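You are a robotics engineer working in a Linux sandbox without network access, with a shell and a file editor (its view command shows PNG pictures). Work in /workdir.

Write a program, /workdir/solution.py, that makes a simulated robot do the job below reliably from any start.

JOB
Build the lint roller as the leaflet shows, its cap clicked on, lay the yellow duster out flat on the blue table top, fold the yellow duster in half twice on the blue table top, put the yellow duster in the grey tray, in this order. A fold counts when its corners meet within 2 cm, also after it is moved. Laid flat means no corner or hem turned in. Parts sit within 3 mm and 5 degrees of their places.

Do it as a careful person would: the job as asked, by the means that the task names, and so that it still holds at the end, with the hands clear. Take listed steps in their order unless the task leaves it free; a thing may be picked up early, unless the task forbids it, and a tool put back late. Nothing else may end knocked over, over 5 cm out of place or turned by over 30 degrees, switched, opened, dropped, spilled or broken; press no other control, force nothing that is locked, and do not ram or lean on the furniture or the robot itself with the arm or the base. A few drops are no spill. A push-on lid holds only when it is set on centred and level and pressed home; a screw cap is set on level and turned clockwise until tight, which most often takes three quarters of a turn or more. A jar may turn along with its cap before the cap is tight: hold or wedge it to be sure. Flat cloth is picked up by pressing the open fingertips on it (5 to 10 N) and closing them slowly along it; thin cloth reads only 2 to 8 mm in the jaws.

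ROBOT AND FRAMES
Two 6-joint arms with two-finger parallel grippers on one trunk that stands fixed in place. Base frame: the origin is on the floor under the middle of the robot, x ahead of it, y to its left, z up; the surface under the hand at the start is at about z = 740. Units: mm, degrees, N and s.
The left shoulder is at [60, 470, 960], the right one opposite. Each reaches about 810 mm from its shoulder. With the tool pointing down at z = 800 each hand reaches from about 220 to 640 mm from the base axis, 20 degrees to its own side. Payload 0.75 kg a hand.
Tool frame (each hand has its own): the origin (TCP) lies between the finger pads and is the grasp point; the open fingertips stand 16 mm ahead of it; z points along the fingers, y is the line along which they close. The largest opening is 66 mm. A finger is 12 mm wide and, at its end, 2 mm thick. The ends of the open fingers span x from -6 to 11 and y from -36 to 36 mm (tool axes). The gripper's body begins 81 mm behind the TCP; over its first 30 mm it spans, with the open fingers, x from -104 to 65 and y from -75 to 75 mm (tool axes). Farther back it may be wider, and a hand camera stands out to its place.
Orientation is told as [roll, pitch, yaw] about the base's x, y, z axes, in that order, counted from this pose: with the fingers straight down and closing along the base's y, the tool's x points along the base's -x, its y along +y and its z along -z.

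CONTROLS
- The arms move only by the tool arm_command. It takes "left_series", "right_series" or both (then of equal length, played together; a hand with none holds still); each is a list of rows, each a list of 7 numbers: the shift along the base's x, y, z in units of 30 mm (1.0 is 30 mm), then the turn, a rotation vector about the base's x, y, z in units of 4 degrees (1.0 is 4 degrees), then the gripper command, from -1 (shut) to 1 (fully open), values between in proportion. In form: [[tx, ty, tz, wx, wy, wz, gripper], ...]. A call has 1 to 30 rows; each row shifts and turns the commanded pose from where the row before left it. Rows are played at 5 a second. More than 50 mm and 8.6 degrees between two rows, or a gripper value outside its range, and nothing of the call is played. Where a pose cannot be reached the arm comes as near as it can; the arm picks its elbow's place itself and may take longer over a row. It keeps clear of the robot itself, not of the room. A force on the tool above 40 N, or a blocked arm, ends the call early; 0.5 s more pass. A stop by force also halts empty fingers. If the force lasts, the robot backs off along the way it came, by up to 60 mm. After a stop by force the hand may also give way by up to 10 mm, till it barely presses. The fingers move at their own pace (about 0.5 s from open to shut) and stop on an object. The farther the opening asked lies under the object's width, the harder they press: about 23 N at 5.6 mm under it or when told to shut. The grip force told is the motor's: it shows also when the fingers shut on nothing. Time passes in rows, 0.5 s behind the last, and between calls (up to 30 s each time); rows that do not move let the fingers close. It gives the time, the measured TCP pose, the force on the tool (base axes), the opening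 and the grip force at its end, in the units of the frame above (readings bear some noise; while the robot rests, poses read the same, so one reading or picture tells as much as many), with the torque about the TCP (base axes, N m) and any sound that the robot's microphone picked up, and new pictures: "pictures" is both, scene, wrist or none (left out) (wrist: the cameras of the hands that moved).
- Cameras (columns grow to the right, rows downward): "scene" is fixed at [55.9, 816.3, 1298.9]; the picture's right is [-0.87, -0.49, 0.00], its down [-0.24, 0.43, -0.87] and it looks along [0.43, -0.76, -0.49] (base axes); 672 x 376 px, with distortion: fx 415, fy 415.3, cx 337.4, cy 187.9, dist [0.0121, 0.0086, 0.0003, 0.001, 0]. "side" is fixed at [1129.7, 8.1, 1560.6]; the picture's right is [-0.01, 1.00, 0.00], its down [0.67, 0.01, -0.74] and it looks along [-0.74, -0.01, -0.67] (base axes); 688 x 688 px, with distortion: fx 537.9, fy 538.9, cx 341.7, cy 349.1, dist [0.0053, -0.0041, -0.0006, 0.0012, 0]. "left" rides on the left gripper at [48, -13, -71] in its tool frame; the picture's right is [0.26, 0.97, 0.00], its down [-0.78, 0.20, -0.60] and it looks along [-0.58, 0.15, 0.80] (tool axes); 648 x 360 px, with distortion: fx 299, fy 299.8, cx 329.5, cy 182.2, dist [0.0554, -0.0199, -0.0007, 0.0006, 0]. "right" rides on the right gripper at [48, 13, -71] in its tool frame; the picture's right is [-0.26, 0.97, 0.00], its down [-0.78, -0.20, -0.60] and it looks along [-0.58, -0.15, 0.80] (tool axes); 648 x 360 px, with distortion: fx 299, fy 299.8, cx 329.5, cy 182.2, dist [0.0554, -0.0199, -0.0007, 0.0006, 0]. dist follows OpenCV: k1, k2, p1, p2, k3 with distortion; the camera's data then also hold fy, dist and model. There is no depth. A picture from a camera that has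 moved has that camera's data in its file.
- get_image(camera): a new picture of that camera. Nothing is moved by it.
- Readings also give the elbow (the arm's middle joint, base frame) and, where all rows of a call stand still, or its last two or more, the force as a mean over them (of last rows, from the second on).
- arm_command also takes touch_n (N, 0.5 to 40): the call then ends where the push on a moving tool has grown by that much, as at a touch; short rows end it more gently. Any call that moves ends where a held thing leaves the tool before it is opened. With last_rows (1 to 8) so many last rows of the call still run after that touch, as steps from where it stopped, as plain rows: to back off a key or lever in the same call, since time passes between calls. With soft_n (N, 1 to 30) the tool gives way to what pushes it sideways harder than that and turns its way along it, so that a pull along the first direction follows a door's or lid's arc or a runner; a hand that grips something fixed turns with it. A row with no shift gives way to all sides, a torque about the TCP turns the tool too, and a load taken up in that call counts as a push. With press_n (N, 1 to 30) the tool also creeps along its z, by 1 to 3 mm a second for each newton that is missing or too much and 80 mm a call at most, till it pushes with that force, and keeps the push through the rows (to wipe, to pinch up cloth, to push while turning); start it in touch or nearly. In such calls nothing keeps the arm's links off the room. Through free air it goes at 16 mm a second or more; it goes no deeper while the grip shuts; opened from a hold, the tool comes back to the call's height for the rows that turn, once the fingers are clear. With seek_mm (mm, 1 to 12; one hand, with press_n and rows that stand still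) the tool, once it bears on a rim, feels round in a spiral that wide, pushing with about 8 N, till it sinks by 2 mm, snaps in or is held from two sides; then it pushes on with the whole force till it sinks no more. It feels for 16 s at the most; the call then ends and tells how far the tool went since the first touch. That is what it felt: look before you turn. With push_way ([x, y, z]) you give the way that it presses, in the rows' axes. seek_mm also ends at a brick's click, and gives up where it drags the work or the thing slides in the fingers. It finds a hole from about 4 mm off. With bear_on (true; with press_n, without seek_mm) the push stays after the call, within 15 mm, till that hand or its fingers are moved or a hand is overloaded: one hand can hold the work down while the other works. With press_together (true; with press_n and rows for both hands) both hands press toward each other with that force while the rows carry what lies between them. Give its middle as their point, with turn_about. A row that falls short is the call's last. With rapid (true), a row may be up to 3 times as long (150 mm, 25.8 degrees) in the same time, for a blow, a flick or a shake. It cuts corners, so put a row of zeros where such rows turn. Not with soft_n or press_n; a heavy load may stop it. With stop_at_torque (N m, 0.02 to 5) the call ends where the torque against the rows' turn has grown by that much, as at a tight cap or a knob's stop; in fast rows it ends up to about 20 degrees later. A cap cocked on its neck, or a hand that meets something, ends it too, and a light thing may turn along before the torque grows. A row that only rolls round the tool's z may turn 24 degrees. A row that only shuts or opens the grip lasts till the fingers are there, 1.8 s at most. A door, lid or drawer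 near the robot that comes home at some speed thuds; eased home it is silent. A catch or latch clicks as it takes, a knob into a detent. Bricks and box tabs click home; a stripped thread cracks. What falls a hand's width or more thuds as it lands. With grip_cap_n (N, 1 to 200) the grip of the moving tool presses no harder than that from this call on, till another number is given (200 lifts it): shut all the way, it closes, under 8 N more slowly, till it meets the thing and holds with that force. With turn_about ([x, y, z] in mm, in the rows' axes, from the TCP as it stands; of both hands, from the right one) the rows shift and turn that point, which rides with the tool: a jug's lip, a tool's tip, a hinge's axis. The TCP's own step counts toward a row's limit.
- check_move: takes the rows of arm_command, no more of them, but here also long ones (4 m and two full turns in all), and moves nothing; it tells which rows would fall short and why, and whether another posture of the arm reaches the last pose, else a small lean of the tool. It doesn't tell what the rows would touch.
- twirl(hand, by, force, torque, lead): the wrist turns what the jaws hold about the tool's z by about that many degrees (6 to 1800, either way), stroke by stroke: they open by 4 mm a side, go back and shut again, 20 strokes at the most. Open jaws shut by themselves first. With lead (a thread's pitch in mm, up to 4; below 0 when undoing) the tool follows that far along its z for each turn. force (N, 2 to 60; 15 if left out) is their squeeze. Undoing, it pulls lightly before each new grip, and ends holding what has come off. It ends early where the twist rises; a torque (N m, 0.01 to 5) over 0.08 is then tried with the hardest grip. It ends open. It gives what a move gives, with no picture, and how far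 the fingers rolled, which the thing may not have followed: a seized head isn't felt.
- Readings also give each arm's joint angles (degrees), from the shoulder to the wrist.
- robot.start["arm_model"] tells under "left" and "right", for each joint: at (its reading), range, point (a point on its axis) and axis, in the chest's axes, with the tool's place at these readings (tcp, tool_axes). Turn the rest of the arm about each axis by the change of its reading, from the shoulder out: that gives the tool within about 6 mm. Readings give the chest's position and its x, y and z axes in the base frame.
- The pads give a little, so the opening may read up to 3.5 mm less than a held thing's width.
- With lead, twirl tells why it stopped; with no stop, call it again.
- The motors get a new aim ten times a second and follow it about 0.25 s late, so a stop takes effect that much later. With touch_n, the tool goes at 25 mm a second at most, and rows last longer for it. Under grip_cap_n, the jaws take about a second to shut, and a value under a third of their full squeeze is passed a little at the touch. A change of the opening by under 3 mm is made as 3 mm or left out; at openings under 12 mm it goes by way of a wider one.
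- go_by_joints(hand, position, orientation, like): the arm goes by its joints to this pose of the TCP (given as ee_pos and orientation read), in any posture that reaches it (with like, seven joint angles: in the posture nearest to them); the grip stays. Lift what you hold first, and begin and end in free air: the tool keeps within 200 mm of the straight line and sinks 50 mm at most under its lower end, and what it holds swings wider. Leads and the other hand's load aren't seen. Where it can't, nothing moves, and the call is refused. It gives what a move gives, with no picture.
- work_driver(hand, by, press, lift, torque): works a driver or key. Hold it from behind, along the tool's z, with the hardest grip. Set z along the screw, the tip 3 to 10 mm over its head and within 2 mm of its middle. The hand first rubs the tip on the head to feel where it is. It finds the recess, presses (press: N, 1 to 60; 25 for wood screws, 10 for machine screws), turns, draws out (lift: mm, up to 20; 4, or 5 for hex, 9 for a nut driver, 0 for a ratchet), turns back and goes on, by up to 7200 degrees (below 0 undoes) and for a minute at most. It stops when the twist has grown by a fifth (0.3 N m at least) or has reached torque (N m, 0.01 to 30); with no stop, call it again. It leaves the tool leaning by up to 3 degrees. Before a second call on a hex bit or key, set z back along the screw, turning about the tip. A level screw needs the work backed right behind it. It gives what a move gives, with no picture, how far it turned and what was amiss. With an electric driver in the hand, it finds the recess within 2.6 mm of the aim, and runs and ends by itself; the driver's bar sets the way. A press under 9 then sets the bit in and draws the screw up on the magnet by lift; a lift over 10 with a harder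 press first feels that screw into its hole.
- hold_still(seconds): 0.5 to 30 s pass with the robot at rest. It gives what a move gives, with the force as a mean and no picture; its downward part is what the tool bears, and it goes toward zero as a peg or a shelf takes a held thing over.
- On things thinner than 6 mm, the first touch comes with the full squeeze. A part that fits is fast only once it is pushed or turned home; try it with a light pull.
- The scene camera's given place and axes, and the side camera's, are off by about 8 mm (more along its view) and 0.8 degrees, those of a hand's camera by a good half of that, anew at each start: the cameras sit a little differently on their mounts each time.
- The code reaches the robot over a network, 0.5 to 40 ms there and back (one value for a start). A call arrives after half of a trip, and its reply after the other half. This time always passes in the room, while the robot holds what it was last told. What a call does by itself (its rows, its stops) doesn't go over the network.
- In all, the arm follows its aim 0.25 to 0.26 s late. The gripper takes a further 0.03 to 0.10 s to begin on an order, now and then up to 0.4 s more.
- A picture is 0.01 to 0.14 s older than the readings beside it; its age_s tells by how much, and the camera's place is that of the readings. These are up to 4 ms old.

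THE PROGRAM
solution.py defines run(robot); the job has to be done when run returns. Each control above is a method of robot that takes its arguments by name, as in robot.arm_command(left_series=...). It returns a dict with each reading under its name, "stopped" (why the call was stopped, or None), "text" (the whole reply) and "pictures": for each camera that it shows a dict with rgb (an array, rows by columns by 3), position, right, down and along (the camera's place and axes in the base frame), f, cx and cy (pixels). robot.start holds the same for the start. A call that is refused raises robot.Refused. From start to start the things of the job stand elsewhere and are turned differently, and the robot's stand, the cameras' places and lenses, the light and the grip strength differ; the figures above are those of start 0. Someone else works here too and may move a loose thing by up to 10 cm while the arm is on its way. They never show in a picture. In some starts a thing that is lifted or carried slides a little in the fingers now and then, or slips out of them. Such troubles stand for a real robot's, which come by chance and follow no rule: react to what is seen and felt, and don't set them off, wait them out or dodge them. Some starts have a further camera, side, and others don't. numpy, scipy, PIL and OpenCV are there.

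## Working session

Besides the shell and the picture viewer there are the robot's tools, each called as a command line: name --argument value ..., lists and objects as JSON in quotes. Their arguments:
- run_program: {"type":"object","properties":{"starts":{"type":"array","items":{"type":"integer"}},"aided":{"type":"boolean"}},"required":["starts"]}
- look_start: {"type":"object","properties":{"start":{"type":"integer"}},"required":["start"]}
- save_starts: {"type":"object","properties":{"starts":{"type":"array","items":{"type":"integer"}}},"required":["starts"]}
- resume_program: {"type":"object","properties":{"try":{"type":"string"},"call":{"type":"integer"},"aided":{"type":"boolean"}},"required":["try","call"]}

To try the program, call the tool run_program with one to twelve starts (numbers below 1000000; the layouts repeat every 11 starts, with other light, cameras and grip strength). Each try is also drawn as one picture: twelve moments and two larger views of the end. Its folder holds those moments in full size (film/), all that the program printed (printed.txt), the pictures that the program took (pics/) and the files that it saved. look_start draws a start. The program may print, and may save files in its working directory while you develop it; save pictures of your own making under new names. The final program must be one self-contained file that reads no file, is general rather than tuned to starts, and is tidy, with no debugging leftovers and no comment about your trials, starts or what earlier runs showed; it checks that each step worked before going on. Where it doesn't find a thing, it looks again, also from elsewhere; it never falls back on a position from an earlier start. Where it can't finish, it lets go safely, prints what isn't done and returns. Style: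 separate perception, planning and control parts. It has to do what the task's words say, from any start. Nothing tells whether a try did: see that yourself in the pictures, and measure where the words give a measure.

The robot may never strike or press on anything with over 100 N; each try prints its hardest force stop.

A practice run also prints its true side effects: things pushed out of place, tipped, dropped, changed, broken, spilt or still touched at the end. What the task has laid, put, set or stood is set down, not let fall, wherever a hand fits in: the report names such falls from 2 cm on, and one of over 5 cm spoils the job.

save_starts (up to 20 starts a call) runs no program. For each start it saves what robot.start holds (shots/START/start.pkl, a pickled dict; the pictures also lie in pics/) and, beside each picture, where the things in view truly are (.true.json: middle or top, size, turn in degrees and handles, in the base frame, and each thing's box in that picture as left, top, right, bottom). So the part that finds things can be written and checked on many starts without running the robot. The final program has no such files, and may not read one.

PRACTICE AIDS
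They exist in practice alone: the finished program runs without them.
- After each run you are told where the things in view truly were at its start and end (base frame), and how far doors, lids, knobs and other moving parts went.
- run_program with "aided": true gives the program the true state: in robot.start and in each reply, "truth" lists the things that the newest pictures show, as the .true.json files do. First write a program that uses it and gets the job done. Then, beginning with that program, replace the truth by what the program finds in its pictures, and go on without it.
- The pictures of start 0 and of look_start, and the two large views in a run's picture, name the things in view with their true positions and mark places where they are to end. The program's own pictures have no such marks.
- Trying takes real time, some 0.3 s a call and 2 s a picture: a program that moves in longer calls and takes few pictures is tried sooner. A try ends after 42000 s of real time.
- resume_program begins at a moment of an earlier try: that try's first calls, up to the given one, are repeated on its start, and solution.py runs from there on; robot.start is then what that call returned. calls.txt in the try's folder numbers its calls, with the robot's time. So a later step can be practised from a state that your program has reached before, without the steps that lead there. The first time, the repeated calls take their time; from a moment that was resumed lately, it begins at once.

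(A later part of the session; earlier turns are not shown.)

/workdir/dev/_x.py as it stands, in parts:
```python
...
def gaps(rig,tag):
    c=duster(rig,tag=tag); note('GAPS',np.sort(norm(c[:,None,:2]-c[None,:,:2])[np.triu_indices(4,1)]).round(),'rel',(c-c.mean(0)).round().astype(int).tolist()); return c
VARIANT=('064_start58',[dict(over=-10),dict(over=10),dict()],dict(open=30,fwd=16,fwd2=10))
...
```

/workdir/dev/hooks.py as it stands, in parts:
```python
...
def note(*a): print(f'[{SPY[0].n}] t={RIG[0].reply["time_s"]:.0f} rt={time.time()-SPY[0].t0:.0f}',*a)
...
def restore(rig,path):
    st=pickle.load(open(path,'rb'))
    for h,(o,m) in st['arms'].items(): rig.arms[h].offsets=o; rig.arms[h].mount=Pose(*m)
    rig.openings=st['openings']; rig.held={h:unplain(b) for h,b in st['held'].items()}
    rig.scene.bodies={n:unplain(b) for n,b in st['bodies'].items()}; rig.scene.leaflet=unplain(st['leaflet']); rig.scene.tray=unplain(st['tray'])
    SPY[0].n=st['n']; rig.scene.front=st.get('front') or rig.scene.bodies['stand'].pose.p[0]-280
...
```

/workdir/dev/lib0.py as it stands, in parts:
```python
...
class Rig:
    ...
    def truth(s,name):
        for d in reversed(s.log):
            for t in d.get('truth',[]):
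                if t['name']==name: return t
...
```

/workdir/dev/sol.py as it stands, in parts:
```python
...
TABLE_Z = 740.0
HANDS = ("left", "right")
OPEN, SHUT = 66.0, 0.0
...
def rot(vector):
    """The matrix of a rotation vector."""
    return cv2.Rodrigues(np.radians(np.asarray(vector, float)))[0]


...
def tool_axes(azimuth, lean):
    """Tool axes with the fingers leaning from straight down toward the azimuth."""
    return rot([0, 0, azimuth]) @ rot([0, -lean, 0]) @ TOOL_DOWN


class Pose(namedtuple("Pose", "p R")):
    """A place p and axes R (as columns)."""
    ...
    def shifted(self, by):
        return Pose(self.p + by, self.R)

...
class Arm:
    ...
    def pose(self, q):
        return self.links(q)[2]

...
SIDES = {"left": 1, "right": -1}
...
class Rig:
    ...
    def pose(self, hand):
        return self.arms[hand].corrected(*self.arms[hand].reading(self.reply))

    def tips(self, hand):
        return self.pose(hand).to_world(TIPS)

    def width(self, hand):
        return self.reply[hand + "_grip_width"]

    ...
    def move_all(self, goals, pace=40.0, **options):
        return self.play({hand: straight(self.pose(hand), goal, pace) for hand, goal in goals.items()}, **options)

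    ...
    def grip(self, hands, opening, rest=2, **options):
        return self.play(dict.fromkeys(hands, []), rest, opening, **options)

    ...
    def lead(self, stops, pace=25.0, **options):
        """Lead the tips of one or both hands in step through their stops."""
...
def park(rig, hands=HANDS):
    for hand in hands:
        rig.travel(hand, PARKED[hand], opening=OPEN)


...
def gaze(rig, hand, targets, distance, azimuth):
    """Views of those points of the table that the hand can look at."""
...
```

```bash
cd /workdir && cat src/f_control.py src/d_cloth.py && cat dev/cl.py lay.sh mk.sh dev/o.sh && cat dev/x_f2.py
```

```text
# ======================================================================================
# Control
# ======================================================================================

class Rig:
    """Moves the hands to true poses and takes their pictures.

    Every move starts from where the tool is read to be, so the joints' lag never adds up.
    """

    # How far the command of each joint must turn back before friction lets the joint follow.
    DEAD_BAND = np.array([0.6, 0.9, 0.9, 0.1, 0.1, 0.1])

    def __init__(self, robot):
        self.robot, self.reply = robot, robot.start
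        self.arms = {hand: Arm(hand) for hand in HANDS}
        self.openings = {hand: OPEN if self.width(hand) > 60 else SHUT for hand in HANDS}
        self.ways = {hand: np.zeros(6) for hand in HANDS}
        self.held = dict.fromkeys(HANDS)
        self.heard = []
        self.scene = Scene()

    def pose(self, hand):
        return self.arms[hand].corrected(*self.arms[hand].reading(self.reply))

    def tips(self, hand):
        return self.pose(hand).to_world(TIPS)

    def width(self, hand):
        return self.reply[hand + "_grip_width"]

    def force(self, hand):
        return np.array(self.reply.get(hand + "_mean force", self.reply[hand + "_force"]))

    def torque(self, hand):
        return np.array(self.reply[hand + "_ft_torque"])

    def _rows(self, hand, path, count, opening, gradually):
        arm = self.arms[hand]
        angles = [arm.joints(pose) - arm.offsets for pose in [self.pose(hand)] + list(path)]
        told, first_ways, turning = [arm.pose(angles[0])], self.ways[hand], angles[0]
        for q in angles[1:]:
            moved = np.abs(q - turning) > 0.04
            self.ways[hand] = np.where(moved, np.sign(q - turning), self.ways[hand])
            turning = np.where(moved, q, turning)
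            told.append(arm.pose(q + (self.ways[hand] - first_ways) * self.DEAD_BAND / 2))
        told += told[-1:] * (count - len(path))
        last = self.openings[hand] = self.openings[hand] if opening is None else opening
        first = self.width(hand) if gradually else last
        return np.array([np.r_[(b.p - a.p) / 30, rotvec(b.R @ a.R.T) / 4, width / 33 - 1]
                         for a, b, width in zip(told, told[1:], np.linspace(first, last, count))])

    def play(self, paths, rest=1, opening=None, gradually=False, **options):
        """Lead the hands along their paths, one pose a row. Returns why it was stopped, if it was.

        The fingers go to the opening at once, or gradually over all the rows.
        """
        count = max(map(len, paths.values())) + rest
        rows = {hand: self._rows(hand, path, count, opening, gradually) for hand, path in paths.items()}
        # Rows that are longer than the robot takes are split.
        parts = 1 + int(max(max(norm(r[:, :3]).max() / 1.62, norm(r[:, 3:6]).max() / 2.1) for r in rows.values()))
        rows = {hand: np.repeat(r / np.r_[[parts] * 6, 1], parts, 0).tolist() for hand, r in rows.items()}
        for first in range(0, count * parts, 30):
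            series = {hand + "_series": r[first:first + 30] for hand, r in rows.items()}
            self.reply = self.robot.arm_command(**series, **options)
            self.heard.append(str(self.reply.get("heard", "")))
            if self.reply["stopped"]:
                break
        self.scene.arms = {hand: arm.capsules(self.pose(hand)) for hand, arm in self.arms.items()}
        return self.reply["stopped"]

    def move_all(self, goals, pace=40.0, **options):
        return self.play({hand: straight(self.pose(hand), goal, pace) for hand, goal in goals.items()}, **options)

    def move(self, hand, goal, pace=40.0, **options):
        return self.move_all({hand: goal}, pace, **options)

    def shift(self, hand, by, **options):
        return self.move(hand, self.pose(hand).shifted(by), **options)

    def grip(self, hands, opening, rest=2, **options):
        return self.play(dict.fromkeys(hands, []), rest, opening, **options)

    def travel(self, hand, goal, **options):
        """Go to a pose that may be far off, clear of the things on the table."""
        arm, held = self.arms[hand], self.held[hand]
        points = hand_points(arm, self.width(hand), held)
        path = plan_route(self.scene, arm, self.pose(hand), goal, points, 28.0 if held else 38.0)
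        return self.play({hand: path}, **options)

    def lead(self, stops, pace=25.0, **options):
        """Lead the tips of one or both hands in step through their stops."""
        paths = plan_lead(self.arms, {hand: self.pose(hand) for hand in stops}, stops, pace)
        r=self.play(paths, **options) #D
        for h in stops: #D
            if norm(self.tips(h)-stops[h][-1].p)>22: note('SHORT',h,self.tips(h),stops[h][-1].p) #D
        return r #D
        return self.play(paths, **options)

    def settle(self, hand, goal, within=1.0, tries=8):
        """Take up the joints' friction until the tool is at the goal."""
        for _ in range(tries):
            step = self.pose(hand).step_to(goal)
            if norm(step[:3]) < within and norm(step[3:]) < within:
                return
            self.move(hand, goal, rest=0)

    def look(self, hand, **options):
        """A picture of the hand's camera, once the arm is at rest."""
        self.play({hand: []}, pictures="wrist", **options)
        return View(self.arms[hand], self.reply["pictures"][hand], self.reply)


# ======================================================================================
# Perception: the duster
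# ======================================================================================

CLOTH_SIZE = 350.0
CLOTH_Z = TABLE_Z + 1.5
CLOTH_AREA = (150, -660), (790, 440)
# Red lines divide the duster into six strips each way, so one of them runs along its middle.
LINE_SPACING = CLOTH_SIZE / 6


class Silhouette:
    """Where the views show the duster over the table; what any of them shows bare is left out."""

    def __init__(self, views, low, high, pitch, z=CLOTH_Z):
        grid = level_grid(low, high, z, pitch)
        self.low, self.pitch = grid[0, 0, :2], pitch
        cloth, bare = np.zeros((2, *grid.shape[:2]), np.float32)
        for view in views:
            pixels, yellow = view.project(grid), view.colours["yellow"]
            cloth = np.maximum(cloth, view.sample(yellow * view.free, pixels))
            bare = np.maximum(bare, view.sample((1 - yellow) * view.free * np.maximum(
                view.colours["table"], view.colours["lit"]), pixels))
        mask = cv2.morphologyEx(((cloth > 0.5) & (bare < 0.5)).astype(np.uint8), cv2.MORPH_OPEN, np.ones((2, 2)))
        contours = cv2.findContours(mask, cv2.RETR_EXTERNAL, cv2.CHAIN_APPROX_NONE)[0]
        contour = max(contours, key=cv2.contourArea, default=np.zeros((1, 1, 2), np.int32))
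        self.mask = cv2.drawContours(np.zeros_like(mask), [contour], 0, 1, -1)
        self.depth = pitch * (cv2.distanceTransform(self.mask, cv2.DIST_L2, 5) - 0.5)
        self.area = pitch ** 2 * cv2.contourArea(contour)
        columns, rows = contour[:, 0].T
        self.rim = grid[rows, columns, :2]
        # Where the rim has no bare table next to it, the duster may go on out of sight.
        size = 2 * int(np.ceil(5 / pitch)) + 1
        self.sure = cv2.dilate(bare, np.ones((size, size), np.uint8))[rows, columns] > 0.5
        self.views,self.grid=views,grid #D

    def inside(self, points):
        """How far the points lie within the rim."""
        cells = ((points - self.low) / self.pitch).astype(np.float32).reshape(len(points), -1, 2)
        return cv2.remap(self.depth, cells[..., 1], cells[..., 0], cv2.INTER_LINEAR).reshape(points.shape[:-1])

    def centre(self):
        return self.low + self.pitch * np.argwhere(self.mask).mean(0)

    def tip(self, way):
        """The point of the rim that lies farthest along a direction."""
        return self.rim[(self.rim @ way).argmax()]

    def corners(self):
        """The corners, counterclockwise, of the four straight lines that fit the rim best."""
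        corners = cv2.boxPoints(cv2.minAreaRect(self.rim.astype(np.float32))).astype(float)
        corners = corners[np.argsort([heading(corner - corners.mean(0)) for corner in corners])]
        for reach in (25, 10, 5):
            lines = []
            for a, b in zip(corners, np.roll(corners, -1, 0)):
                share = (self.rim - a) @ (b - a) / norm(b - a) ** 2
                points = self.rim[self.sure & (distance_to_segment(self.rim, a, b) < reach) & (np.abs(share - 0.5) < 0.46)]
                points = points if len(points) > 10 else np.array([a, b])
                dx, dy, x, y = cv2.fitLine(points.astype(np.float32), cv2.DIST_HUBER, 1.0, 0.01, 0.01).ravel()
                lines.append([dy, -dx, dx * y - dy * x])
            meets = np.cross(np.roll(lines, 1, 0), lines)
            if np.abs(meets[:, 2]).min() < 0.5:
                break
            corners = meets[:, :2] / meets[:, 2:]
        return corners


def sides_of(corners):
    return norm(np.roll(corners, -1, 0) - corners)


def rim_faults(silhouette, corners):
    """How far the worst corner is cut off, and how far the rim strays from the sides between the corners."""
    rim = silhouette.rim[silhouette.sure]
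    stray = np.min([distance_to_segment(rim, a, b) for a, b in zip(corners, np.roll(corners, -1, 0))], 0)
    return max(norm(rim - corner).min() for corner in corners), np.percentile(stray, 99)


def side_along(corners, direction):
    """The side of a rectangle, as a vector, that points most nearly in a direction."""
    return max(np.roll(corners, -1, 0) - corners, key=lambda side: unit(side) @ direction)


def cloth_pixels(view, place, azimuth, alongs, acrosses):
    """The pixels of a grid on the cloth round a place: rows along the azimuth, columns across it."""
    points = place + alongs[:, None, None] * toward(azimuth) + acrosses[:, None] * toward(azimuth + 90)
    return view.project(np.insert(points, 2, CLOTH_Z, 2))


def find_edge(view, place, azimuth):
    """How far from a place, along the azimuth, the duster begins; None if that doesn't show."""
    alongs = np.arange(-45, 20, 0.5)
    pixels = cloth_pixels(view, place, azimuth, alongs, np.arange(-12.0, 13))
    steps = view.sample((2 * view.colours["yellow"] - 1) * view.free, pixels).mean(1)
    edge = np.cumsum(steps).argmin()
    return alongs[edge] if steps[:edge].sum() < -5 and steps[edge:].sum() > 10 else None


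def line_strength(view, place, azimuth, alongs, acrosses):
    """How clearly a red line runs along the azimuth at each of the offsets across it."""
    redness = np.log((view.smooth[..., 0] + 8) / (view.smooth[..., 1] + 8))
    pixels = [cloth_pixels(view, place, azimuth, alongs, acrosses + side) for side in (0, -5, 5)]
    here, *beside = (view.sample(redness, p) for p in pixels)
    weight = np.min([view.sample(view.colours["yellow"] * view.free, p) for p in pixels], 0)
    ridge = (here - 0.25 * np.min(beside, 0) - 0.75 * np.max(beside, 0)) * weight
    return np.convolve(ridge.sum(0) / np.maximum(weight.sum(0), 6), np.ones(5) / 5, "same")


def find_middle(view, place, azimuth):
    """How far across the azimuth the nearest red line lies from a place on the flat duster, or None."""
    offsets = np.arange(-26, 26.1, 0.5)
    strength = sum(share * line_strength(view, place, azimuth, np.arange(-6.0, 25), offsets + k * LINE_SPACING)
                   for k, share in ((-1, 0.2), (0, 0.6), (1, 0.2)))
    LAST[0]=strength.max() #D
    return offsets[strength.argmax()] if strength.max() > 0.02 else None


def find_pinched_middle(view, place, azimuth):
    """The same for shut fingers that hide the middle line, as told by its two neighbours."""
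    offsets = np.arange(20, 62, 0.5)
    strengths = [line_strength(view, place, azimuth, np.arange(-7.0, 8), side * offsets) for side in (1, -1)]
    LAST[:4]=[s.max() for s in strengths]+[offsets[s.argmax()] for s in strengths] #D
    if min(map(np.max, strengths)) < 0.02:
        return None
    return (offsets[strengths[0].argmax()] - offsets[strengths[1].argmax()]) / 2


def duster(rig,cam='side',tag=''):
    rig.robot.get_image(camera='side' if 'side' in rig.robot.start['pictures'] else 'scene'); t=SPY[0].truth.get('duster')
    if t is None: note(tag); return np.zeros((4,3))
    note(tag,[[int(x) for x in c] for c in t['own_corners']],'open',t['lies_open'],'top',t['top_z'],{k:v for k,v in t.items() if k not in('name','centre','corners','top_z','own_corners','lies_open')} or '')
    return np.array(t['own_corners'])
def START(): return int(os.getcwd().split('start')[-1])
def show(sil,tag,marks=(),corners=True):
    im=np.zeros((*sil.mask.shape,3),np.float32); w=np.zeros(sil.mask.shape,np.float32)
    for v in sil.views:
        px=v.project(sil.grid); ray=unit(sil.grid-v.camera.p); k=v.sample(v.free.astype(np.float32),px)*ray[...,2]**2
        better=k>w; im[better]=v.sample(v.smooth,px)[better]; w=np.maximum(w,k)
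    s=2 if sil.pitch>=1 else 1
    im=cv2.resize((255*(im/255)**0.8).astype(np.uint8),None,fx=s,fy=s,interpolation=cv2.INTER_CUBIC); f=lambda p:tuple(int(round(u)) for u in ((np.asarray(p)[:2]-sil.low)/sil.pitch+.5)[::-1]*s)
    for p,k in zip(sil.rim[::3],sil.sure[::3]): im[f(p)[::-1][0]%im.shape[0],f(p)[::-1][1]%im.shape[1]]=(0,0,255) if k else (255,0,255)
    for p in marks: cv2.circle(im,f(p),3,(255,0,0),-1)
    if corners and 'duster' in SPY[0].truth:
        for p in SPY[0].truth['duster']['own_corners']: cv2.circle(im,f(p),5,(0,255,0),1)
    if sil.pitch>1.5 and sil.area>0:
        c=f(sil.centre()); im=cv2.getRectSubPix(im,(520,520),c)
    cv2.imwrite(f'sil_{SPY[0].n:03d}_{tag}.png',im[::-1,::-1,::-1])
def RUN(): return int(os.getcwd().split('/')[-1].split('_')[0])
def own(rig):
    rig.robot.get_image(camera='side'); return np.array(SPY[0].truth['duster']['own_corners'])[:,:2]
LIMIT=4200
def budget():
    if time.time()-SPY[0].t0>LIMIT: raise Failure('dev time limit')
def gaps(rig,tag):
    c=duster(rig,tag=tag); note('GAPS',np.sort(norm(c[:,None,:2]-c[None,:,:2])[np.triu_indices(4,1)]).round(),'rel',(c-c.mean(0)).round().astype(int).tolist()); return c
#!/bin/sh
cd /workdir; (echo "VARIANT=$1"; cat ${2:-dev/x_lay.py}) > dev/_v.py; ./mk.sh dev/_v.py
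#!/bin/sh
cd /workdir && cat dev/cl.py "$1" > dev/_x.py && python3 build.py dev/_x.py && python3 -c "import ast;ast.parse(open('/workdir/solution.py').read())" && echo built
#!/bin/sh
# last N runs, lines matching pattern
for r in $(ls -d /workdir/runs/* | tail -${1:-1}); do echo "== $(basename $r) $(grep -h '^VARIANT=' $r/solution.py)"; grep -E "${2:-.}" $r/out.txt | grep -vE '^(left|right)' | sed -E 's/ t=[0-9]+ rt=[0-9]+//; s/np.float64//g; s/array//g; s/^\[[0-9]+\] //' | cut -c1-${3:-200}; done
def find_corner(view, guess, ways):
    edges=[find_edge(view, guess+12*a+16*b, heading(a)) for a,b in (ways,ways[::-1])]
    return None if None in edges else guess+sum((12+e)*a for e,a in zip(edges,ways))
def edge_axes(inward,layers,az,lean): return rot((1.7+1.3*layers)*at_height(toward(heading(inward)-90),0))@tool_axes(az,lean)
def first_fold(rig,V):
    centre=own(rig).mean(0); fold=FIRST_FOLD
    corners = look_at_rectangle(rig, centre, (CLOTH_SIZE, fold.width))
    line = hover_over(rig, middle_line(corners.mean(0), side_along(corners, toward(90)), fold.margin), fold.margin)
    poses = plan_crease(rig.scene, rig.arms, line._replace(centre=line.centre - fold.lead / 2 * toward(line.angle + 90)))
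    touch_down(rig, poses); gather(rig, poses); check_hold(rig)
    way=toward(-90); laid=Line(np.array([V['xn']+175,V['yc']-FOLD_TRAIL]),180,line.span); steps=ramp(260)
    line, (back, height) = line_between(rig)._replace(span=line.span - 3), steps[0]
    rig.lead(line.stops(way, [(0, 60), (0, height)]), 15)
    skew=np.array([-V['skew']/265,0]); way=way-skew
    rig.lead(swing(line, laid._replace(centre=laid.centre + back * way), height), 20, rest=3)
    rig.lead(laid.stops(way, steps[1:]), 15)
    release(rig, HANDS, 20); park(rig)
    return np.array([V['xn']+175,V['yc']])
def second_fold(rig,V,centre):
    corners=look_at_rectangle(rig,centre,(350,175))
    axis=side_along(corners,toward(0)); way=unit(axis); across=toward(heading(way)+90); M=V['margin']; leans=dict(zip(HANDS,V['leans']))
    near=corners[np.argsort(corners@way)[:2]]; near=dict(zip(HANDS,near[np.argsort(-near@across)]))
    def stance(h,c): return tips_at(at_height(c+(FLAP-22)*way-SIDES[h]*M*across,TABLE_Z),edge_axes(way,2,heading(way)-90*SIDES[h],leans[h]))
    for h in HANDS:
        note(h,suits(rig.scene,rig.arms[h],stance(h,near[h])))
        rig.travel(h,backed_off(stance(h,near[h]),42),opening=PINCH_OPENING)
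        c=find_corner(rig.look(h),near[h],(way,-SIDES[h]*across)); note('corner',h,near[h],c)
        if c is not None: near[h]=c
    poses={h:stance(h,near[h]) for h in HANDS}
    touch_down(rig,poses,12)
    for h in HANDS: rig.look(h,**PRESS); note('down',h,rig.pose(h).p-poses[h].p)
    gather(rig,poses,22*way)
    for h in HANDS: rig.look(h); note('shut',h,rig.tips(h),rig.width(h))
    duster(rig,tag='gripped')
    def stops(line,steps,way): return {h:[Pose(at_height(line.end(h)+s*way,TABLE_Z+z),tool_axes(line.inward(h),leans[h])) for s,z in steps] for h in HANDS}
    line=line_between(rig)
    rig.lead(stops(line,[(0,40),(-25,V['H']*.6),(-25,V['H'])],way),12)
    duster(rig,tag='drawn')
    rig.lead(stops(line,[(V['fwd'],145)],way),12)
    c=duster(rig,tag='upright'); note([rig.tips(h) for h in HANDS],[rig.width(h) for h in HANDS])
    views=[rig.look(h) for h in HANDS]
    sil=Silhouette(views,line.centre+[100,-160],line.centre+[400,160],1.0,CLOTH_Z+2); show(sil,'target')
    far=c[np.argsort(c[:,2])[:2],:2].mean(0); note('true far',far)
    ends={'left':far,'right':far-175*across}
    ends={h:sil.tip(unit(way+SIDES[h]*across)) for h in HANDS}; note('seen',ends)
    def goal(): 
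        l=line_through(ends); w=toward(l.angle-90); return Line(l.centre-V['short']*w,l.angle,line.span),w
    g,w=goal()
    rig.lead(stops(g,[(-95,118),(-50,78),(-22,40)],w),12)
    duster(rig,tag='hover')
    for h in HANDS:
        c=find_corner(rig.look(h),ends[h],(-w,-SIDES[h]*across)); note('target',h,ends[h],c)
        if c is not None: ends[h]=c
    g,w=goal()
    rig.lead(stops(g,[(-8,22),(0,V['low'])],w),6)
    duster(rig,tag='landed')
    for h in HANDS: rig.look(h); note(h,rig.tips(h),g.end(h))
    rig.move_all({h:rig.pose(h).shifted(at_height(12*w,0)) for h in HANDS},2.5,rest=0,opening=(SHUT,24))
    duster(rig,tag='opened')
    rig.move_all({h:backed_off(rig.pose(h),80) for h in HANDS},10)
    park(rig)
    return look_at_rectangle(rig,g.centre-60*w,(175,175),CLOTH_Z+6)
def transport(rig,V,corners):
    tray=rig.scene.tray; way=-tray.R[:2,1]
    ends=corners[np.argsort(corners@way)[2:]]; inward=unit(side_along(corners,-way)); az=heading(inward)-90
    pose=tips_at(at_height(ends.mean(0)+(V['flap3']-V['open3']/2)*inward,TABLE_Z),edge_axes(inward,4,az,0))
    note(suits(rig.scene,rig.arms['right'],pose))
    rig.travel('right',pose.shifted(50*UP),opening=PINCH_OPENING)
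    touch_down(rig,{'right':pose},16); rig.look('right',**PRESS)
    gather(rig,['right'],22*inward); rig.look('right'); note('w',rig.width('right'))
    duster(rig,tag='scooped')
    a=rig.tips('right')[:2]; b=tray.p[:2]+(87.5-V['flap3']+10)*way; az=heading(way)+90
    rig.lead({'right':[stop(*(a+15*way),TABLE_Z+35,az),stop(*(a+45*way),TABLE_Z+58,az)]},8); rig.look('right'); duster(rig,tag='up')
    rig.lead({'right':[stop(*(b-110*way),TABLE_Z+58,az)]},12); duster(rig,tag='half')
    rig.lead({'right':[stop(*(b-60*way),TABLE_Z+45,az),stop(*b,TABLE_Z+22,az)]},12); duster(rig,tag='in'); rig.look('right')
    release(rig,['right'],30)
    look_at_rectangle(rig,tray.p[:2],(175,175),TRAY_FLOOR+8)
def main(rig,spy):
    restore(rig,'/workdir/runs/036_start58/ck_flat.pkl')
    V=dict(xn=264,yc=-110,skew=45,margin=16,leans=(36,32),H=170,fwd=30,short=30,low=12,flap3=34,open3=44); V.update(VARIANT)
    transport(rig,V,second_fold(rig,V,first_fold(rig,V)))
```

```bash
cd /workdir && dev/o.sh 2 '=|corner|GAPS|level' 260; cat dev/mix.py | head -40; sed -n 1,60p src/a_geometry.py
```

```text
== 064_start58 VARIANT={}
corner left [260. -20.] [257. -23.]
corner right [ 261. -188.] [ 258.  -197.5]
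level left -3.5:46:1 -2.8:15:1 -1.9:-18:3 -2.7:17:3 -2.9:10:3 -3.0:21:3 -3.0:22:3 -3.2:21:3 -3.4:22:3 -3.5:29:3
level right 3.8:-29:4 3.4:-46:4 2.6:5:3 2.6:-44:4 2.5:8:3 2.5:-33:3 2.4:-11:3 2.4:-21:3 1.6:44:1 1.9:24:1
= level moved-tips [[-9, 18, 2], [-4, 13, -3]] far [[611, -14, 743], [622, -28, 744]] [40.3, 40.9] [[270.0, -40.0, 744.0], [267.0, -181.0, 743.0]]
= closing moved-tips [[-7, 12, 11], [-5, 7, -3]] far [[592, -5, 743], [603, -18, 744]] [20.8, 19.5] [[264.0, -38.0, 744.0], [273.0, -181.0, 743.0]]
= closing moved-tips [[-1, 5, 11], [0, 3, 7]] far [[592, -5, 743], [603, -18, 744]] [3.6, 11.2] [[273.0, -48.0, 744.0], [281.0, -177.0, 743.0]]
= unloaded moved-tips [[1, 5, 10], [2, 3, 8]] far [[592, -5, 743], [603, -18, 744]] [2.0, 10.9] [[273.0, -50.0, 761.0], [284.0, -173.0, 764.0]]
checkpoint gripped
= 45 moved-tips [[3, 4, 11], [3, 2, 8]] far [[591, -4, 743], [603, -18, 744]] [2.0, 10.9] [[279.0, -55.0, 791.0], [277.0, -171.0, 785.0]]
= drawn moved-tips [[4, 3, 10], [4, 1, 7]] far [[442, -15, 743], [454, -29, 744]] [2.0, 10.9] [[175.0, -49.0, 869.0], [178.0, -174.0, 876.0]]
= upright moved-tips [[4, 3, 11], [4, 1, 8]] far [[442, -15, 743], [454, -29, 744]] [2.0, 10.9] [[285.0, -52.0, 895.0], [285.0, -171.0, 889.0]]
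checkpoint upright
= hover moved-tips [[3, 4, 11], [3, 3, 8]] far [[442, -15, 743], [454, -29, 744]] [2.0, 10.9] [[398.0, -24.0, 776.0], [400.0, -144.0, 774.0]]
= landed moved-tips [[3, 4, 11], [3, 2, 8]] far [[459, -21, 747], [467, -34, 743]] [2.0, 10.9] [[423.0, -24.0, 756.0], [422.0, -145.0, 756.0]]
= opened moved-tips [[-6, 11, 12], [-18, 12, -2]] far [[458, -21, 746], [466, -34, 744]] [49.8, 49.8] [[424.0, -24.0, 755.0], [423.0, -146.0, 756.0]]
=end [[420, -12, 769], [458, -21, 746], [466, -34, 744], [413, -7, 761]] open 0.26 top 772.0 
GAPS [ 9. 15. 39. 47. 51. 59.] rel [[-19, 6, 14], [19, -2, -9], [27, -16, -11], [-26, 12, 6]]
== 065_start58 VARIANT=('064_start58',[dict(over=-10),dict(over=10),dict()],dict(open=30,fwd=16,fwd2=10))
= start moved-tips [[4, 3, 11], [4, 1, 8]] far [[442, -15, 743], [454, -29, 744]] ahead [163.  30.] [[285.0, -52.0, 895.0], [285.0, -171.0, 889.0]]
= 75 {'over': -10} moved-tips [[3, 4, 11], [3, 2, 8]] far [[442, -15, 743], [454, -29, 744]] ahead [40.  1.] [[408.0, -23.0, 812.0], [408.0, -145.0, 811.0]]
= landed moved-tips [[4, 4, 11], [4, 3, 8]] far [[442, -16, 742], [455, -29, 741]] ahead [18.  0.] [[430.0, -23.0, 755.0], [431.0, -144.0, 755.0]]
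= 75 {'over': 10} moved-tips [[3, 4, 11], [4, 2, 8]] far [[450, -18, 743], [460, -32, 743]] ahead [27.  1.] [[428.0, -26.0, 823.0], [428.0, -148.0, 815.0]]
= landed moved-tips [[3, 5, 10], [3, 3, 7]] far [[452, -18, 741], [461, -33, 741]] ahead [ 9. -3.] [[448.0, -23.0, 752.0], [450.0, -147.0, 755.0]]
= 75 {} moved-tips [[3, 4, 11], [3, 3, 8]] far [[451, -21, 743], [461, -36, 742]] ahead [30.  3.] [[426.0, -32.0, 825.0], [426.0, -153.0, 817.0]]
= landed moved-tips [[3, 4, 10], [3, 3, 7]] far [[455, -23, 740], [463, -38, 741]] ahead [16. -3.] [[443.0, -27.0, 747.0], [448.0, -152.0, 754.0]]
= opened moved-tips [[0, 7, 23], [-7, -2, 1]] far [[453, -22, 741], [462, -37, 742]] ahead [-18.  -3.] [[476.0, -27.0, 749.0], [478.0, -152.0, 753.0]]
=end [[480, -21, 773], [453, -22, 741], [462, -37, 742], [464, -15, 748]] open 0.29 top 773.0 
GAPS [13. 17. 17. 22. 24. 27.] rel [[15, 3, 22], [-12, 2, -10], [-3, -13, -9], [-1, 9, -3]]
import sys,re,glob; sys.path.insert(0,'/workdir/dev')
from v import *
run=sorted(glob.glob('/workdir/runs/*'))[-1].split('/')[-1]
print(re.sub(r' t=\d+ rt=\d+|np.float64|array| open [\d.]+(?= top)','',''.join(l[:240].rstrip()+'\n' for l in open(f'/workdir/runs/{run}/out.txt') if not re.match('(left|right)(_|$)',l))))
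log=logof(run); ims=[]; lab=[]; kinds=sys.argv[1].split(','); cols=int(sys.argv[2]); w=1540//cols
for k in kinds:
    k,_,sel=k.partition(':'); P=[(i,c,p) for i,c,p in pics(log,k) if log[i]['tag'].startswith('main')]
    if sel: P=eval(f'P[{sel.replace("/",":")}]')
    for i,c,p in P:
        im=np.asarray(p['rgb'])
        if c in('left','right'): im=im[::-1,::-1]; im=im[0:360,108:540] if 'gaze' in log[i]['tag'] else im[110:350,180:468]; im=(255*(im/255.)**0.65).astype(np.uint8)
        else: im=im[170:400,150:426] if c=='side' else im[100:300,220:460]
        ims.append(im); lab.append(f'{log[i]["n"]}{c[0]}')
mont(ims,cols=cols,labels=lab,size=(w,w*5//6))
"""Build a lint roller, then spread a duster, fold it twice and put it in a tray.

The program has five parts: geometry, perception, planning, control and the job.
Lengths are in mm and angles in degrees, in the robot's base frame unless told otherwise.
"""
from collections import namedtuple
from copy import copy
from functools import cache
from itertools import product

import cv2
import numpy as np
from scipy.optimize import least_squares
from scipy.spatial.transform import Rotation

# ======================================================================================
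# Geometry
# ======================================================================================

TABLE_Z = 740.0
HANDS = ("left", "right")
OPEN, SHUT = 66.0, 0.0
UP = np.array([0.0, 0.0, 1.0])
TOOL_DOWN = np.diag([-1.0, 1.0, -1.0])
TIPS = np.array([3.9, 0.0, 15.4])


class Failure(Exception):
    """A step of the job can't be done."""


class Setback(Exception):
    """A step went wrong, but it can be begun anew."""


def unit(v):
    v = np.asarray(v, float)
    return v / np.maximum(np.linalg.norm(v, axis=-1, keepdims=True), 1e-9)


def norm(v):
    return np.linalg.norm(v, axis=-1)


def rot(vector):
    """The matrix of a rotation vector."""
    return cv2.Rodrigues(np.radians(np.asarray(vector, float)))[0]


def rotvec(matrix):
    return np.degrees(Rotation.from_matrix(matrix).as_rotvec())


def turn_between(a, b):
    """The least rotation that takes direction a to direction b."""
    axis = np.cross(a, b)
    return rot(unit(axis) * np.degrees(np.arctan2(norm(axis), np.dot(a, b))))


def heading(v):
```

```bash
cd /workdir && sed -n 60,243p src/a_geometry.py; cat src/g_survey.py; cat build.py; ls dev
```

```text
def heading(v):
    return np.degrees(np.arctan2(v[1], v[0]))


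def toward(angle):
    return np.array([np.cos(np.radians(angle)), np.sin(np.radians(angle))])


def wrap(angle):
    return (angle + 180) % 360 - 180


def at_height(xy, z):
    return np.array([xy[0], xy[1], z], float)


def tool_axes(azimuth, lean):
    """Tool axes with the fingers leaning from straight down toward the azimuth."""
    return rot([0, 0, azimuth]) @ rot([0, -lean, 0]) @ TOOL_DOWN


class Pose(namedtuple("Pose", "p R")):
    """A place p and axes R (as columns)."""

    def __matmul__(self, other):
        return Pose(self.p + self.R @ other.p, self.R @ other.R)

    def inverse(self):
        return Pose(-self.p @ self.R, self.R.T)

    def to_world(self, points):
        return np.asarray(points, float) @ self.R.T + self.p

    def to_local(self, points):
        return (np.asarray(points, float) - self.p) @ self.R

    def shifted(self, by):
        return Pose(self.p + by, self.R)

    def nudged(self, step):
        """Shifted by step[:3] and turned by step[3:], both in its own axes."""
        return self @ Pose(np.asarray(step[:3], float), rot(step[3:]))

    def step_to(self, other):
        change = self.inverse() @ other
        return np.r_[change.p, rotvec(change.R)]


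def between(a, b, share):
    """The pose that lies by that share along the straight way from pose a to pose b."""
    return a.nudged(share * a.step_to(b))


def upright(xy, z=TABLE_Z):
    return Pose(at_height(xy, z), np.eye(3))


def tips_at(point, axes):
    """The tool's pose that has the middle of the fingertips at a point."""
    return Pose(np.asarray(point, float) - axes @ TIPS, axes)


def distance_to_segment(points, a, b):
    share = np.clip((points - a) @ (b - a) / max((b - a) @ (b - a), 1e-9), 0, 1)
    return norm(points - a - share[..., None] * (b - a))


class Arm:
    """The kinematics of one arm, with the calibration of its joints and its camera."""

    UPPER = np.array([60.0, 0.0, 300.0])
    FOREARM, HAND = 300.0, 199.75
    LIMITS = np.array([[-170, -98, 22, -120, 18, -168], [170, 66, 170, 120, 121, 168]])
    LINK_TO_TOOL = np.array([[0.0, 0, 1], [0, 1, 0], [-1, 0, 0]])

    def __init__(self, hand):
        self.hand = hand
        self.side = side = 1 if hand == "right" else -1
        self.shoulder = np.array([60.0, -470.0 * side, 960.0])
        self.offsets = np.zeros(6)
        along = unit([-0.5766, -0.1527 * side, 0.8026])
        right = unit(np.cross([0, 0, side], along) * side * -1)
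        self.mount = Pose(np.array([48.1, 12.7 * side, -71.4]),
                          np.column_stack([right, np.cross(along, right), along]))

    def links(self, q):
        """The elbow, the wrist and the tool's pose at the joint angles q."""
        waist = rot([0, 0, self.side * q[0]])
        elbow = self.shoulder + waist @ rot([0, q[1], 0]) @ self.UPPER
        forearm = waist @ rot([0, q[1] + q[2] - 90, 0])
        wrist = elbow + self.FOREARM * forearm[:, 0]
        axes = (forearm @ rot([self.side * q[3], 0, 0]) @ rot([0, q[4], 0])
                @ rot([self.side * q[5], 0, 0]) @ self.LINK_TO_TOOL)
        return elbow, wrist, Pose(wrist + self.HAND * axes[:, 2], axes)

    def pose(self, q):
        return self.links(q)[2]

    def joints(self, pose):
        """The joint angles for a tool pose, with the arm stretched where it is too far."""
        span = pose.p - self.HAND * pose.R[:, 2] - self.shoulder
        upper = norm(self.UPPER)
        length = np.clip(norm(span), 20, upper + self.FOREARM - 1e-6)
        rise = np.degrees(np.arcsin(unit(span)[2]))
        at_shoulder, at_wrist = (np.degrees(np.arccos((a * a + length ** 2 - b * b) / (2 * a * length)))
                                 for a, b in ((upper, self.FOREARM), (self.FOREARM, upper)))
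        lift = np.degrees(np.arctan2(self.UPPER[2], self.UPPER[0])) - rise - at_shoulder
        dip = at_wrist - rise
        m = (rot([0, 0, heading(span)]) @ rot([0, dip, 0])).T @ pose.R @ self.LINK_TO_TOOL.T
        return np.array([self.side * heading(span), lift, dip + 90 - lift,
                         self.side * heading([-m[2, 0], m[1, 0]]),
                         np.degrees(np.arccos(np.clip(m[0, 0], -1, 1))),
                         self.side * heading([m[0, 2], m[0, 1]])])

    def leeway(self, pose):
        """How far the joints are from their limits at a tool pose; below zero it is out of reach."""
        q = self.joints(pose) - self.offsets
        return min((q - self.LIMITS[0]).min(), (self.LIMITS[1] - q).min())

    def at_ease(self, pose):
        """Whether a tool pose is far enough within reach for the arm's sag to do no harm."""
        return norm(pose.p - self.HAND * pose.R[:, 2] - self.shoulder) < 582 and self.joints(pose)[4] < 115

    def capsules(self, pose):
        """The arm at a tool pose as segments with radii."""
        elbow, wrist, _ = self.links(self.joints(pose))
        hand = [((0, 0, -200), (0, 0, -100), 45), ((0, -65, -90), (0, 65, -90), 32),
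                ((-95, 0, -117), (-20, 0, -117), 32), ((20, 0, -86), (52, 0, -86), 22), ((0, 0, -80), (4, 0, 0), 25)]
        return [(elbow, wrist, 45)] + [(*pose.to_world([a, b]), radius) for a, b, radius in hand]

    def reading(self, reply):
        """The joint angles and the tool's pose as the motors tell them."""
        q = np.delete(np.array(reply[self.hand + "_joint angles"], float), 2)
        turn = Rotation.from_euler("xyz", reply[self.hand + "_orientation"], degrees=True)
        return q, Pose(np.array(reply[self.hand + "_ee_pos"], float), turn.as_matrix() @ TOOL_DOWN)

    def corrected(self, q, told, play=0.0):
        """Where the tool truly is when the motors tell q and the pose told."""
        return self.pose(q + self.offsets + play) @ self.pose(q).inverse() @ told

    def outward(self, point):
        return heading(np.asarray(point)[:2] - self.shoulder[:2])


# A finger's cross sections in the tool frame: z, the span in x, the span in y beyond the opening.
FINGER_SECTIONS = [(15.4, (-0.9, 8.7), (0, 2.2)), (-30, (-19, 21), (3, 22)), (-40, (-28, 31), (3, 28)),
                   (-52, (-26, 29), (3, 28)), (-66, (-19, 21), (3, 27))]
# The spans of the gripper's rail, back plate, bracket, front block, motor and wrist in the tool frame.
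GRIPPER_BOXES = [((-17, 17), (-75, 75), (-100, -76)), ((-35, 33), (-75, 75), (-101, -98)),
                 ((-38, -20), (-13, 13), (-135, -87)), ((-115, -58), (-24, 24), (-138, -97)),
                 ((-35, 15), (-22, 22), (-135, -100)), ((-33, 33), (-33, 33), (-225, -135))]


def finger_blocks(opening):
    """The corners of the convex pieces of both fingers, in the tool frame."""
    return [np.array([[x, side * (opening / 2 + y), z] for z, xs, ys in pair for x in xs for y in ys])
            for side in (-1, 1) for pair in zip(FINGER_SECTIONS, FINGER_SECTIONS[1:])]


# The roller's parts as stacks of round or ten-sided prisms (radius, bottom, top, sides),
# with the further circles (radius, height) that show on them.
Shape = namedtuple("Shape", "prisms circles")
SHAPES = {
    "holder": Shape([(36.0, 0, 5, 0), (16.4, 5, 48.7, 0)], []),
    "handle": Shape([(10.9, 48.7, 97.2, 0), (28.0, 97.2, 101.2, 0), (5.0, 101.2, 210.5, 0)], [(3.4, 213.4)]),
    "ring": Shape([(16.35, 0.6, 11.55, 0)], [(5.7, 12)]),
    "drum": Shape([(18.15, 0, 88, 10)], [(5.2, 88)]),
    "roll": Shape([(23.5, 0, 100, 0)], [(19.7, 100)]),
    "cap": Shape([(22.0, 0.3, 3, 0), (10.5, 3, 17.2, 0)], []),
    "cover": Shape([(27.2, 0, 125, 0)], []),
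}
SHAPES["stand"] = Shape(SHAPES["holder"].prisms + SHAPES["handle"].prisms, SHAPES["handle"].circles)
PARTS = ("ring", "drum", "roll", "cap", "cover")

# A body's pose has its origin in the middle of its foot and its z along its axis.
Body = namedtuple("Body", "name pose")


def height_of(name):
    return SHAPES[name].prisms[-1][2]


def radius_of(name):
    return max(prism[0] for prism in SHAPES[name].prisms)


# ======================================================================================
# The job: looking round
# ======================================================================================

def looking(x, y, z, azimuth, lean):
    return Pose(np.array([x, y, z], float), tool_axes(azimuth, lean))


PARKED = {"left": looking(300, 470, 1080, 0, 0), "right": looking(300, -440, 1080, 0, 0)}
PART_VIEWS = {
    "left": [looking(330, 240, 1080, 0, 0), looking(370, 170, 1050, -10, -19), looking(320, 100, 1040, -50, -8),
             looking(370, 120, 1050, 55, -5), looking(370, 290, 1070, 0, -24), looking(380, 400, 1060, -25, -20),
             looking(430, 420, 1050, -95, 0), looking(280, 360, 1040, -15, 12)],
    "right": [looking(340, 0, 1050, 75, 15), looking(410, 0, 1010, 95, 18), looking(300, -20, 1010, 95, 5),
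              looking(330, -60, 1060, 30, 5)],
}
TRAY_VIEWS = [looking(380, -300, 1080, 0, -15), looking(380, -420, 1080, 0, -20), looking(400, -280, 1070, -70, -10)]
SECOND_TRAY_VIEWS = [looking(430, -520, 1080, -40, -10), looking(470, -330, 1080, 0, 0), looking(400, -200, 1080, 0, -15)]
SECOND_VIEWS = [looking(450, 330, 1060, 0, -15), looking(430, 130, 1050, -30, 0), looking(330, 330, 1050, -100, -15),
                looking(330, 150, 1050, 70, -15), looking(350, 60, 1030, -60, 0)]


def tour(rig, hand, poses):
    views = []
    for pose in poses:
        rig.travel(hand, pose)
        views.append(rig.look(hand))
    return views


def park(rig, hands=HANDS):
    for hand in hands:
        rig.travel(hand, PARKED[hand], opening=OPEN)


def locate_tray(rig):
    """Find the tray where it stands now."""
    views = []
    for poses in (TRAY_VIEWS, SECOND_TRAY_VIEWS):
        views += tour(rig, "right", poses)
        tray = find_tray(views)
        if tray is not None:
            note('tray',tray.p,round(heading(tray.R[:,0]))) #D
            rig.scene.tray = tray
            return
    raise Failure("can't find the tray")


def survey(rig):
    """Calibrate the arms and their cameras, and find everything on the table."""
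    scene = rig.scene
    tray_views = tour(rig, "right", TRAY_VIEWS)
    views = tour(rig, "left", PART_VIEWS["left"])
    rig.travel("left", PARKED["left"])
    views += tour(rig, "right", PART_VIEWS["right"])
    rig.travel("right", PARKED["right"])
    for arm in rig.arms.values():
        if not any(calibrate_mount(view) for view in tray_views + views if view.arm is arm):
            print(f"The {arm.hand} camera keeps its nominal place: the fingers don't show well.")
    for view in tray_views + views:
        view.refresh()
    sightings = {name: find_parts(views, name, *PARTS_AREA, spread=(10, 10, 10, 3, 3, 1)) for name in LOOKS}
    if min(map(len, sightings.values())) < 2:
        views += tour(rig, "left", SECOND_VIEWS)
        sightings = {name: find_parts(views, name, *PARTS_AREA, spread=(10, 10, 10, 3, 3, 1)) for name in LOOKS}
    if not sightings["stand"]:
        raise Failure("can't find the roller's handle")
    scene.bodies = calibrate_joints(rig.arms.values(), {name: pairs for name, pairs in sightings.items() if pairs})
    for view in tray_views + views:
        view.refresh()
    scene.leaflet, scene.tray = find_leaflet(views), find_tray(tray_views)
    scene.front = find_table_front(tray_views + views)
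import glob,sys
src=''.join(open(f).read() for f in sorted(glob.glob('/workdir/src/[a-z]_*.py')))
open('/workdir/dev/sol.py','w').write(src)
if len(sys.argv)>1:
    if sys.argv[1]=='final': src=''.join(l for l in src.splitlines(True) if not l.rstrip().endswith('#D'))
    extra='' if sys.argv[1]=='final' else open('/workdir/dev/hooks.py').read()+(open(sys.argv[1]).read() if sys.argv[1]!='dev' else '')
    open('/workdir/solution.py','w').write(src+extra)
__pycache__
_v.py
_x.py
cal1.py
cal2.pkl
cal2.py
cal3.py
cal4.py
cl.py
dry.py
dry2.py
ed.py
fit0.py
hooks.py
hull.py
kin0.py
last.py
lay.py
layouts.pkl
lib0.py
mix.py
near.py
o.sh
seq.py
side.py
sol.py
t1.py
t10.py
t11.py
t12.py
t13.py
t14.py
t15.py
t16.py
t17.py
t18.py
t19.py
t2.py
t20.py
t21.py
t22.py
t23.py
t24.py
t25.py
t26.py
t3.py
t30.py
t31.py
t32.py
t33.py
t34.py
t4.py
t40.py
t41.py
t42.py
t43.py
t5.py
t50.py
t6.py
t7.py
t8.py
t9.py
tc.py
tq.py
v.py
x_all.py
x_build.py
x_c1.py
x_c2.py
x_c3.py
x_carry.py
x_edge.py
x_f2.py
x_f5.py
x_ff.py
x_g1.py
x_g2.py
x_g3.py
x_g4.py
x_k1.py
x_k2.py
x_l2.py
x_l3.py
x_lay.py
x_lv.py
x_m2.py
x_m3.py
x_p1.py
x_p2.py
x_p3.py
x_p4.py
x_peck.py
x_pick.py
x_q1.py
x_s1.py
x_servo.py
x_step.py
x_survey.py
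zoom.py
```

```bash
cd /workdir && cat > dev/x_k3.py <<'EOF'
def main(rig,spy):
    V=dict(ck='064_start58',span=140,short=18,low=22,open=14,fwd=34,dz=0,pace=4,arc=[(-84,140),(-39,105),(-16,75),(-4,40)],tilt=0); V.update(VARIANT)
    restore(rig,f'/workdir/runs/{V["ck"]}/ck_upright.pkl')
    axes=lambda h,t=0: rot([0,t,0])@tool_axes(90*SIDES[h],-10)
    def rel(tag):
        rig.robot.get_image(camera='side'); c=np.array(SPY[0].truth['duster']['own_corners'])[[0,3,1,2]]
        note('=',tag,'moved-tips',(c[:2]-rig.tips('left')).round().astype(int).tolist(),'far',c[2:].astype(int).tolist(),'ahead',(c[2:].mean(0)-rig.tips('left'))[:2].round(),[rig.tips(h).round().tolist() for h in HANDS],[rig.width(h) for h in HANDS]); return c
    c=rel('start'); far=c[2:].mean(0); gx=far[0]-V['short']; gy=far[1]-9-V['span']/2
    def stops(steps,t=0): return {h:[Pose(np.array([gx+x,gy+SIDES[h]*V['span']/2,TABLE_Z+z]),axes(h,t)) for x,z in steps] for h in HANDS}
    def settle(step,t=0,n=3):
        for _ in range(n): rig.lead(stops([step],t),8,rest=0)
    rig.lead(stops(V['arc'][:3]),12); settle(V['arc'][2]); rel('75')
    rig.lead(stops(V['arc'][3:]+[(0,V['low'])],V['tilt']),6); settle((0,V['low']),V['tilt'],2); rig.grip(HANDS,SHUT,1,pictures='wrist'); rel('landed')
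    rig.grip(HANDS,V['open'],3,gradually=True,pictures='wrist'); rel('loose')
    rig.move_all({h:rig.pose(h).shifted([V['fwd'],0,V['dz']]) for h in HANDS},V['pace'],pictures='wrist'); rel('swept')
    rig.move_all({h:rig.pose(h).shifted([10,0,60]) for h in HANDS},8); park(rig); gaps(rig,'=end'); gaze(rig,'right',[np.array([gx-60,gy])],300,15)
EOF
./lay.sh "dict()" dev/x_k3.py
```

```text
built
```

resume_program --try "064_start58" --call 776 --aided true

```text
start 58: the program ran to its end; ended at 1226 s after 21 calls; force stops 0; side effects: none; picture: runs/066_start58/film.png
truly, at the start (base frame, mm): roller drum middle [322.0, 168.0, 784.0], turned -48.0 degrees; bearing ring middle [306.0, 338.0, 746.0], turned -147.0 degrees; fresh lint roll middle [402.0, 222.0, 790.0], turned 15.0 degrees; roller cover middle [610.0, 371.0, 802.0], turned -35.0 degrees; roller end cap middle [212.0, 192.0, 749.0], turned 137.0 degrees; yellow duster middle [517.0, -117.0, 762.0], its own corners [[605.0, -31.0, 768.0], [506.0, -91.0, 741.0], [398.0, -151.0, 741.0], [585.0, -128.0, 768.0]], 20% lying open; blue table top top [560.0, -45.0, 740.0], turned -90.0 degrees; tray top [390.0, -390.0, 744.0], turned -90.0 degrees; lint roller handle middle [490.0, 225.0, 849.0], turned -90.0 degrees
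truly, at the end (base frame, mm): roller cover middle [488.0, 224.0, 903.0], turned 15.0 degrees; yellow duster middle [382.0, -106.0, 746.0], its own corners [[484.0, -14.0, 742.0], [444.0, -14.0, 741.0], [454.0, -28.0, 741.0], [462.0, -22.0, 745.0]], 28% lying open; blue table top top [560.0, -45.0, 740.0], turned -90.0 degrees; tray top [390.0, -390.0, 744.0], turned -90.0 degrees; grey tray middle [390.0, -390.0, 755.0], turned -90.0 degrees; lint roller handle middle [489.0, 225.0, 849.0], turned -90.0 degrees
```

```bash
cd /workdir && python3 dev/mix.py left:0/,right:0/,side:1/ 4
```

```text
[777] = start moved-tips [[4, 3, 11], [4, 1, 8]] far [[442, -15, 743], [454, -29, 744]] ahead [163.  30.] [[285.0, -52.0, 895.0], [285.0, -171.0, 889.0]] [2.0, 10.9]
[782] = 75 moved-tips [[3, 4, 11], [3, 2, 8]] far [[442, -15, 743], [454, -29, 744]] ahead [33. 10.] [[415.0, -32.0, 818.0], [415.0, -171.0, 816.0]] [2.0, 10.9]
[787] = landed moved-tips [[3, 5, 11], [3, 3, 8]] far [[444, -15, 745], [454, -28, 744]] ahead [17. 11.] [[432.0, -33.0, 764.0], [430.0, -172.0, 761.0]] [2.0, 10.9]
[789] = loose moved-tips [[-3, 3, 12], [7, 2, 8]] far [[444, -15, 745], [454, -28, 744]] ahead [17. 11.] [[432.0, -32.0, 765.0], [430.0, -175.0, 759.0]] [14.2, 14.2]
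[791] = swept moved-tips [[21, 16, -18], [-1, 7, -15]] far [[444, -14, 741], [454, -28, 741]] ahead [-14.   9.] [[463.0, -30.0, 760.0], [465.0, -173.0, 759.0]] [14.2, 13.9]
[795] =end [[484, -14, 742], [444, -14, 741], [454, -28, 741], [462, -22, 745]] top 769.0
[795] GAPS [10. 17. 20. 23. 33. 40.] rel [[23, 6, 0], [-17, 6, -1], [-7, -8, -1], [1, -2, 3]]
```

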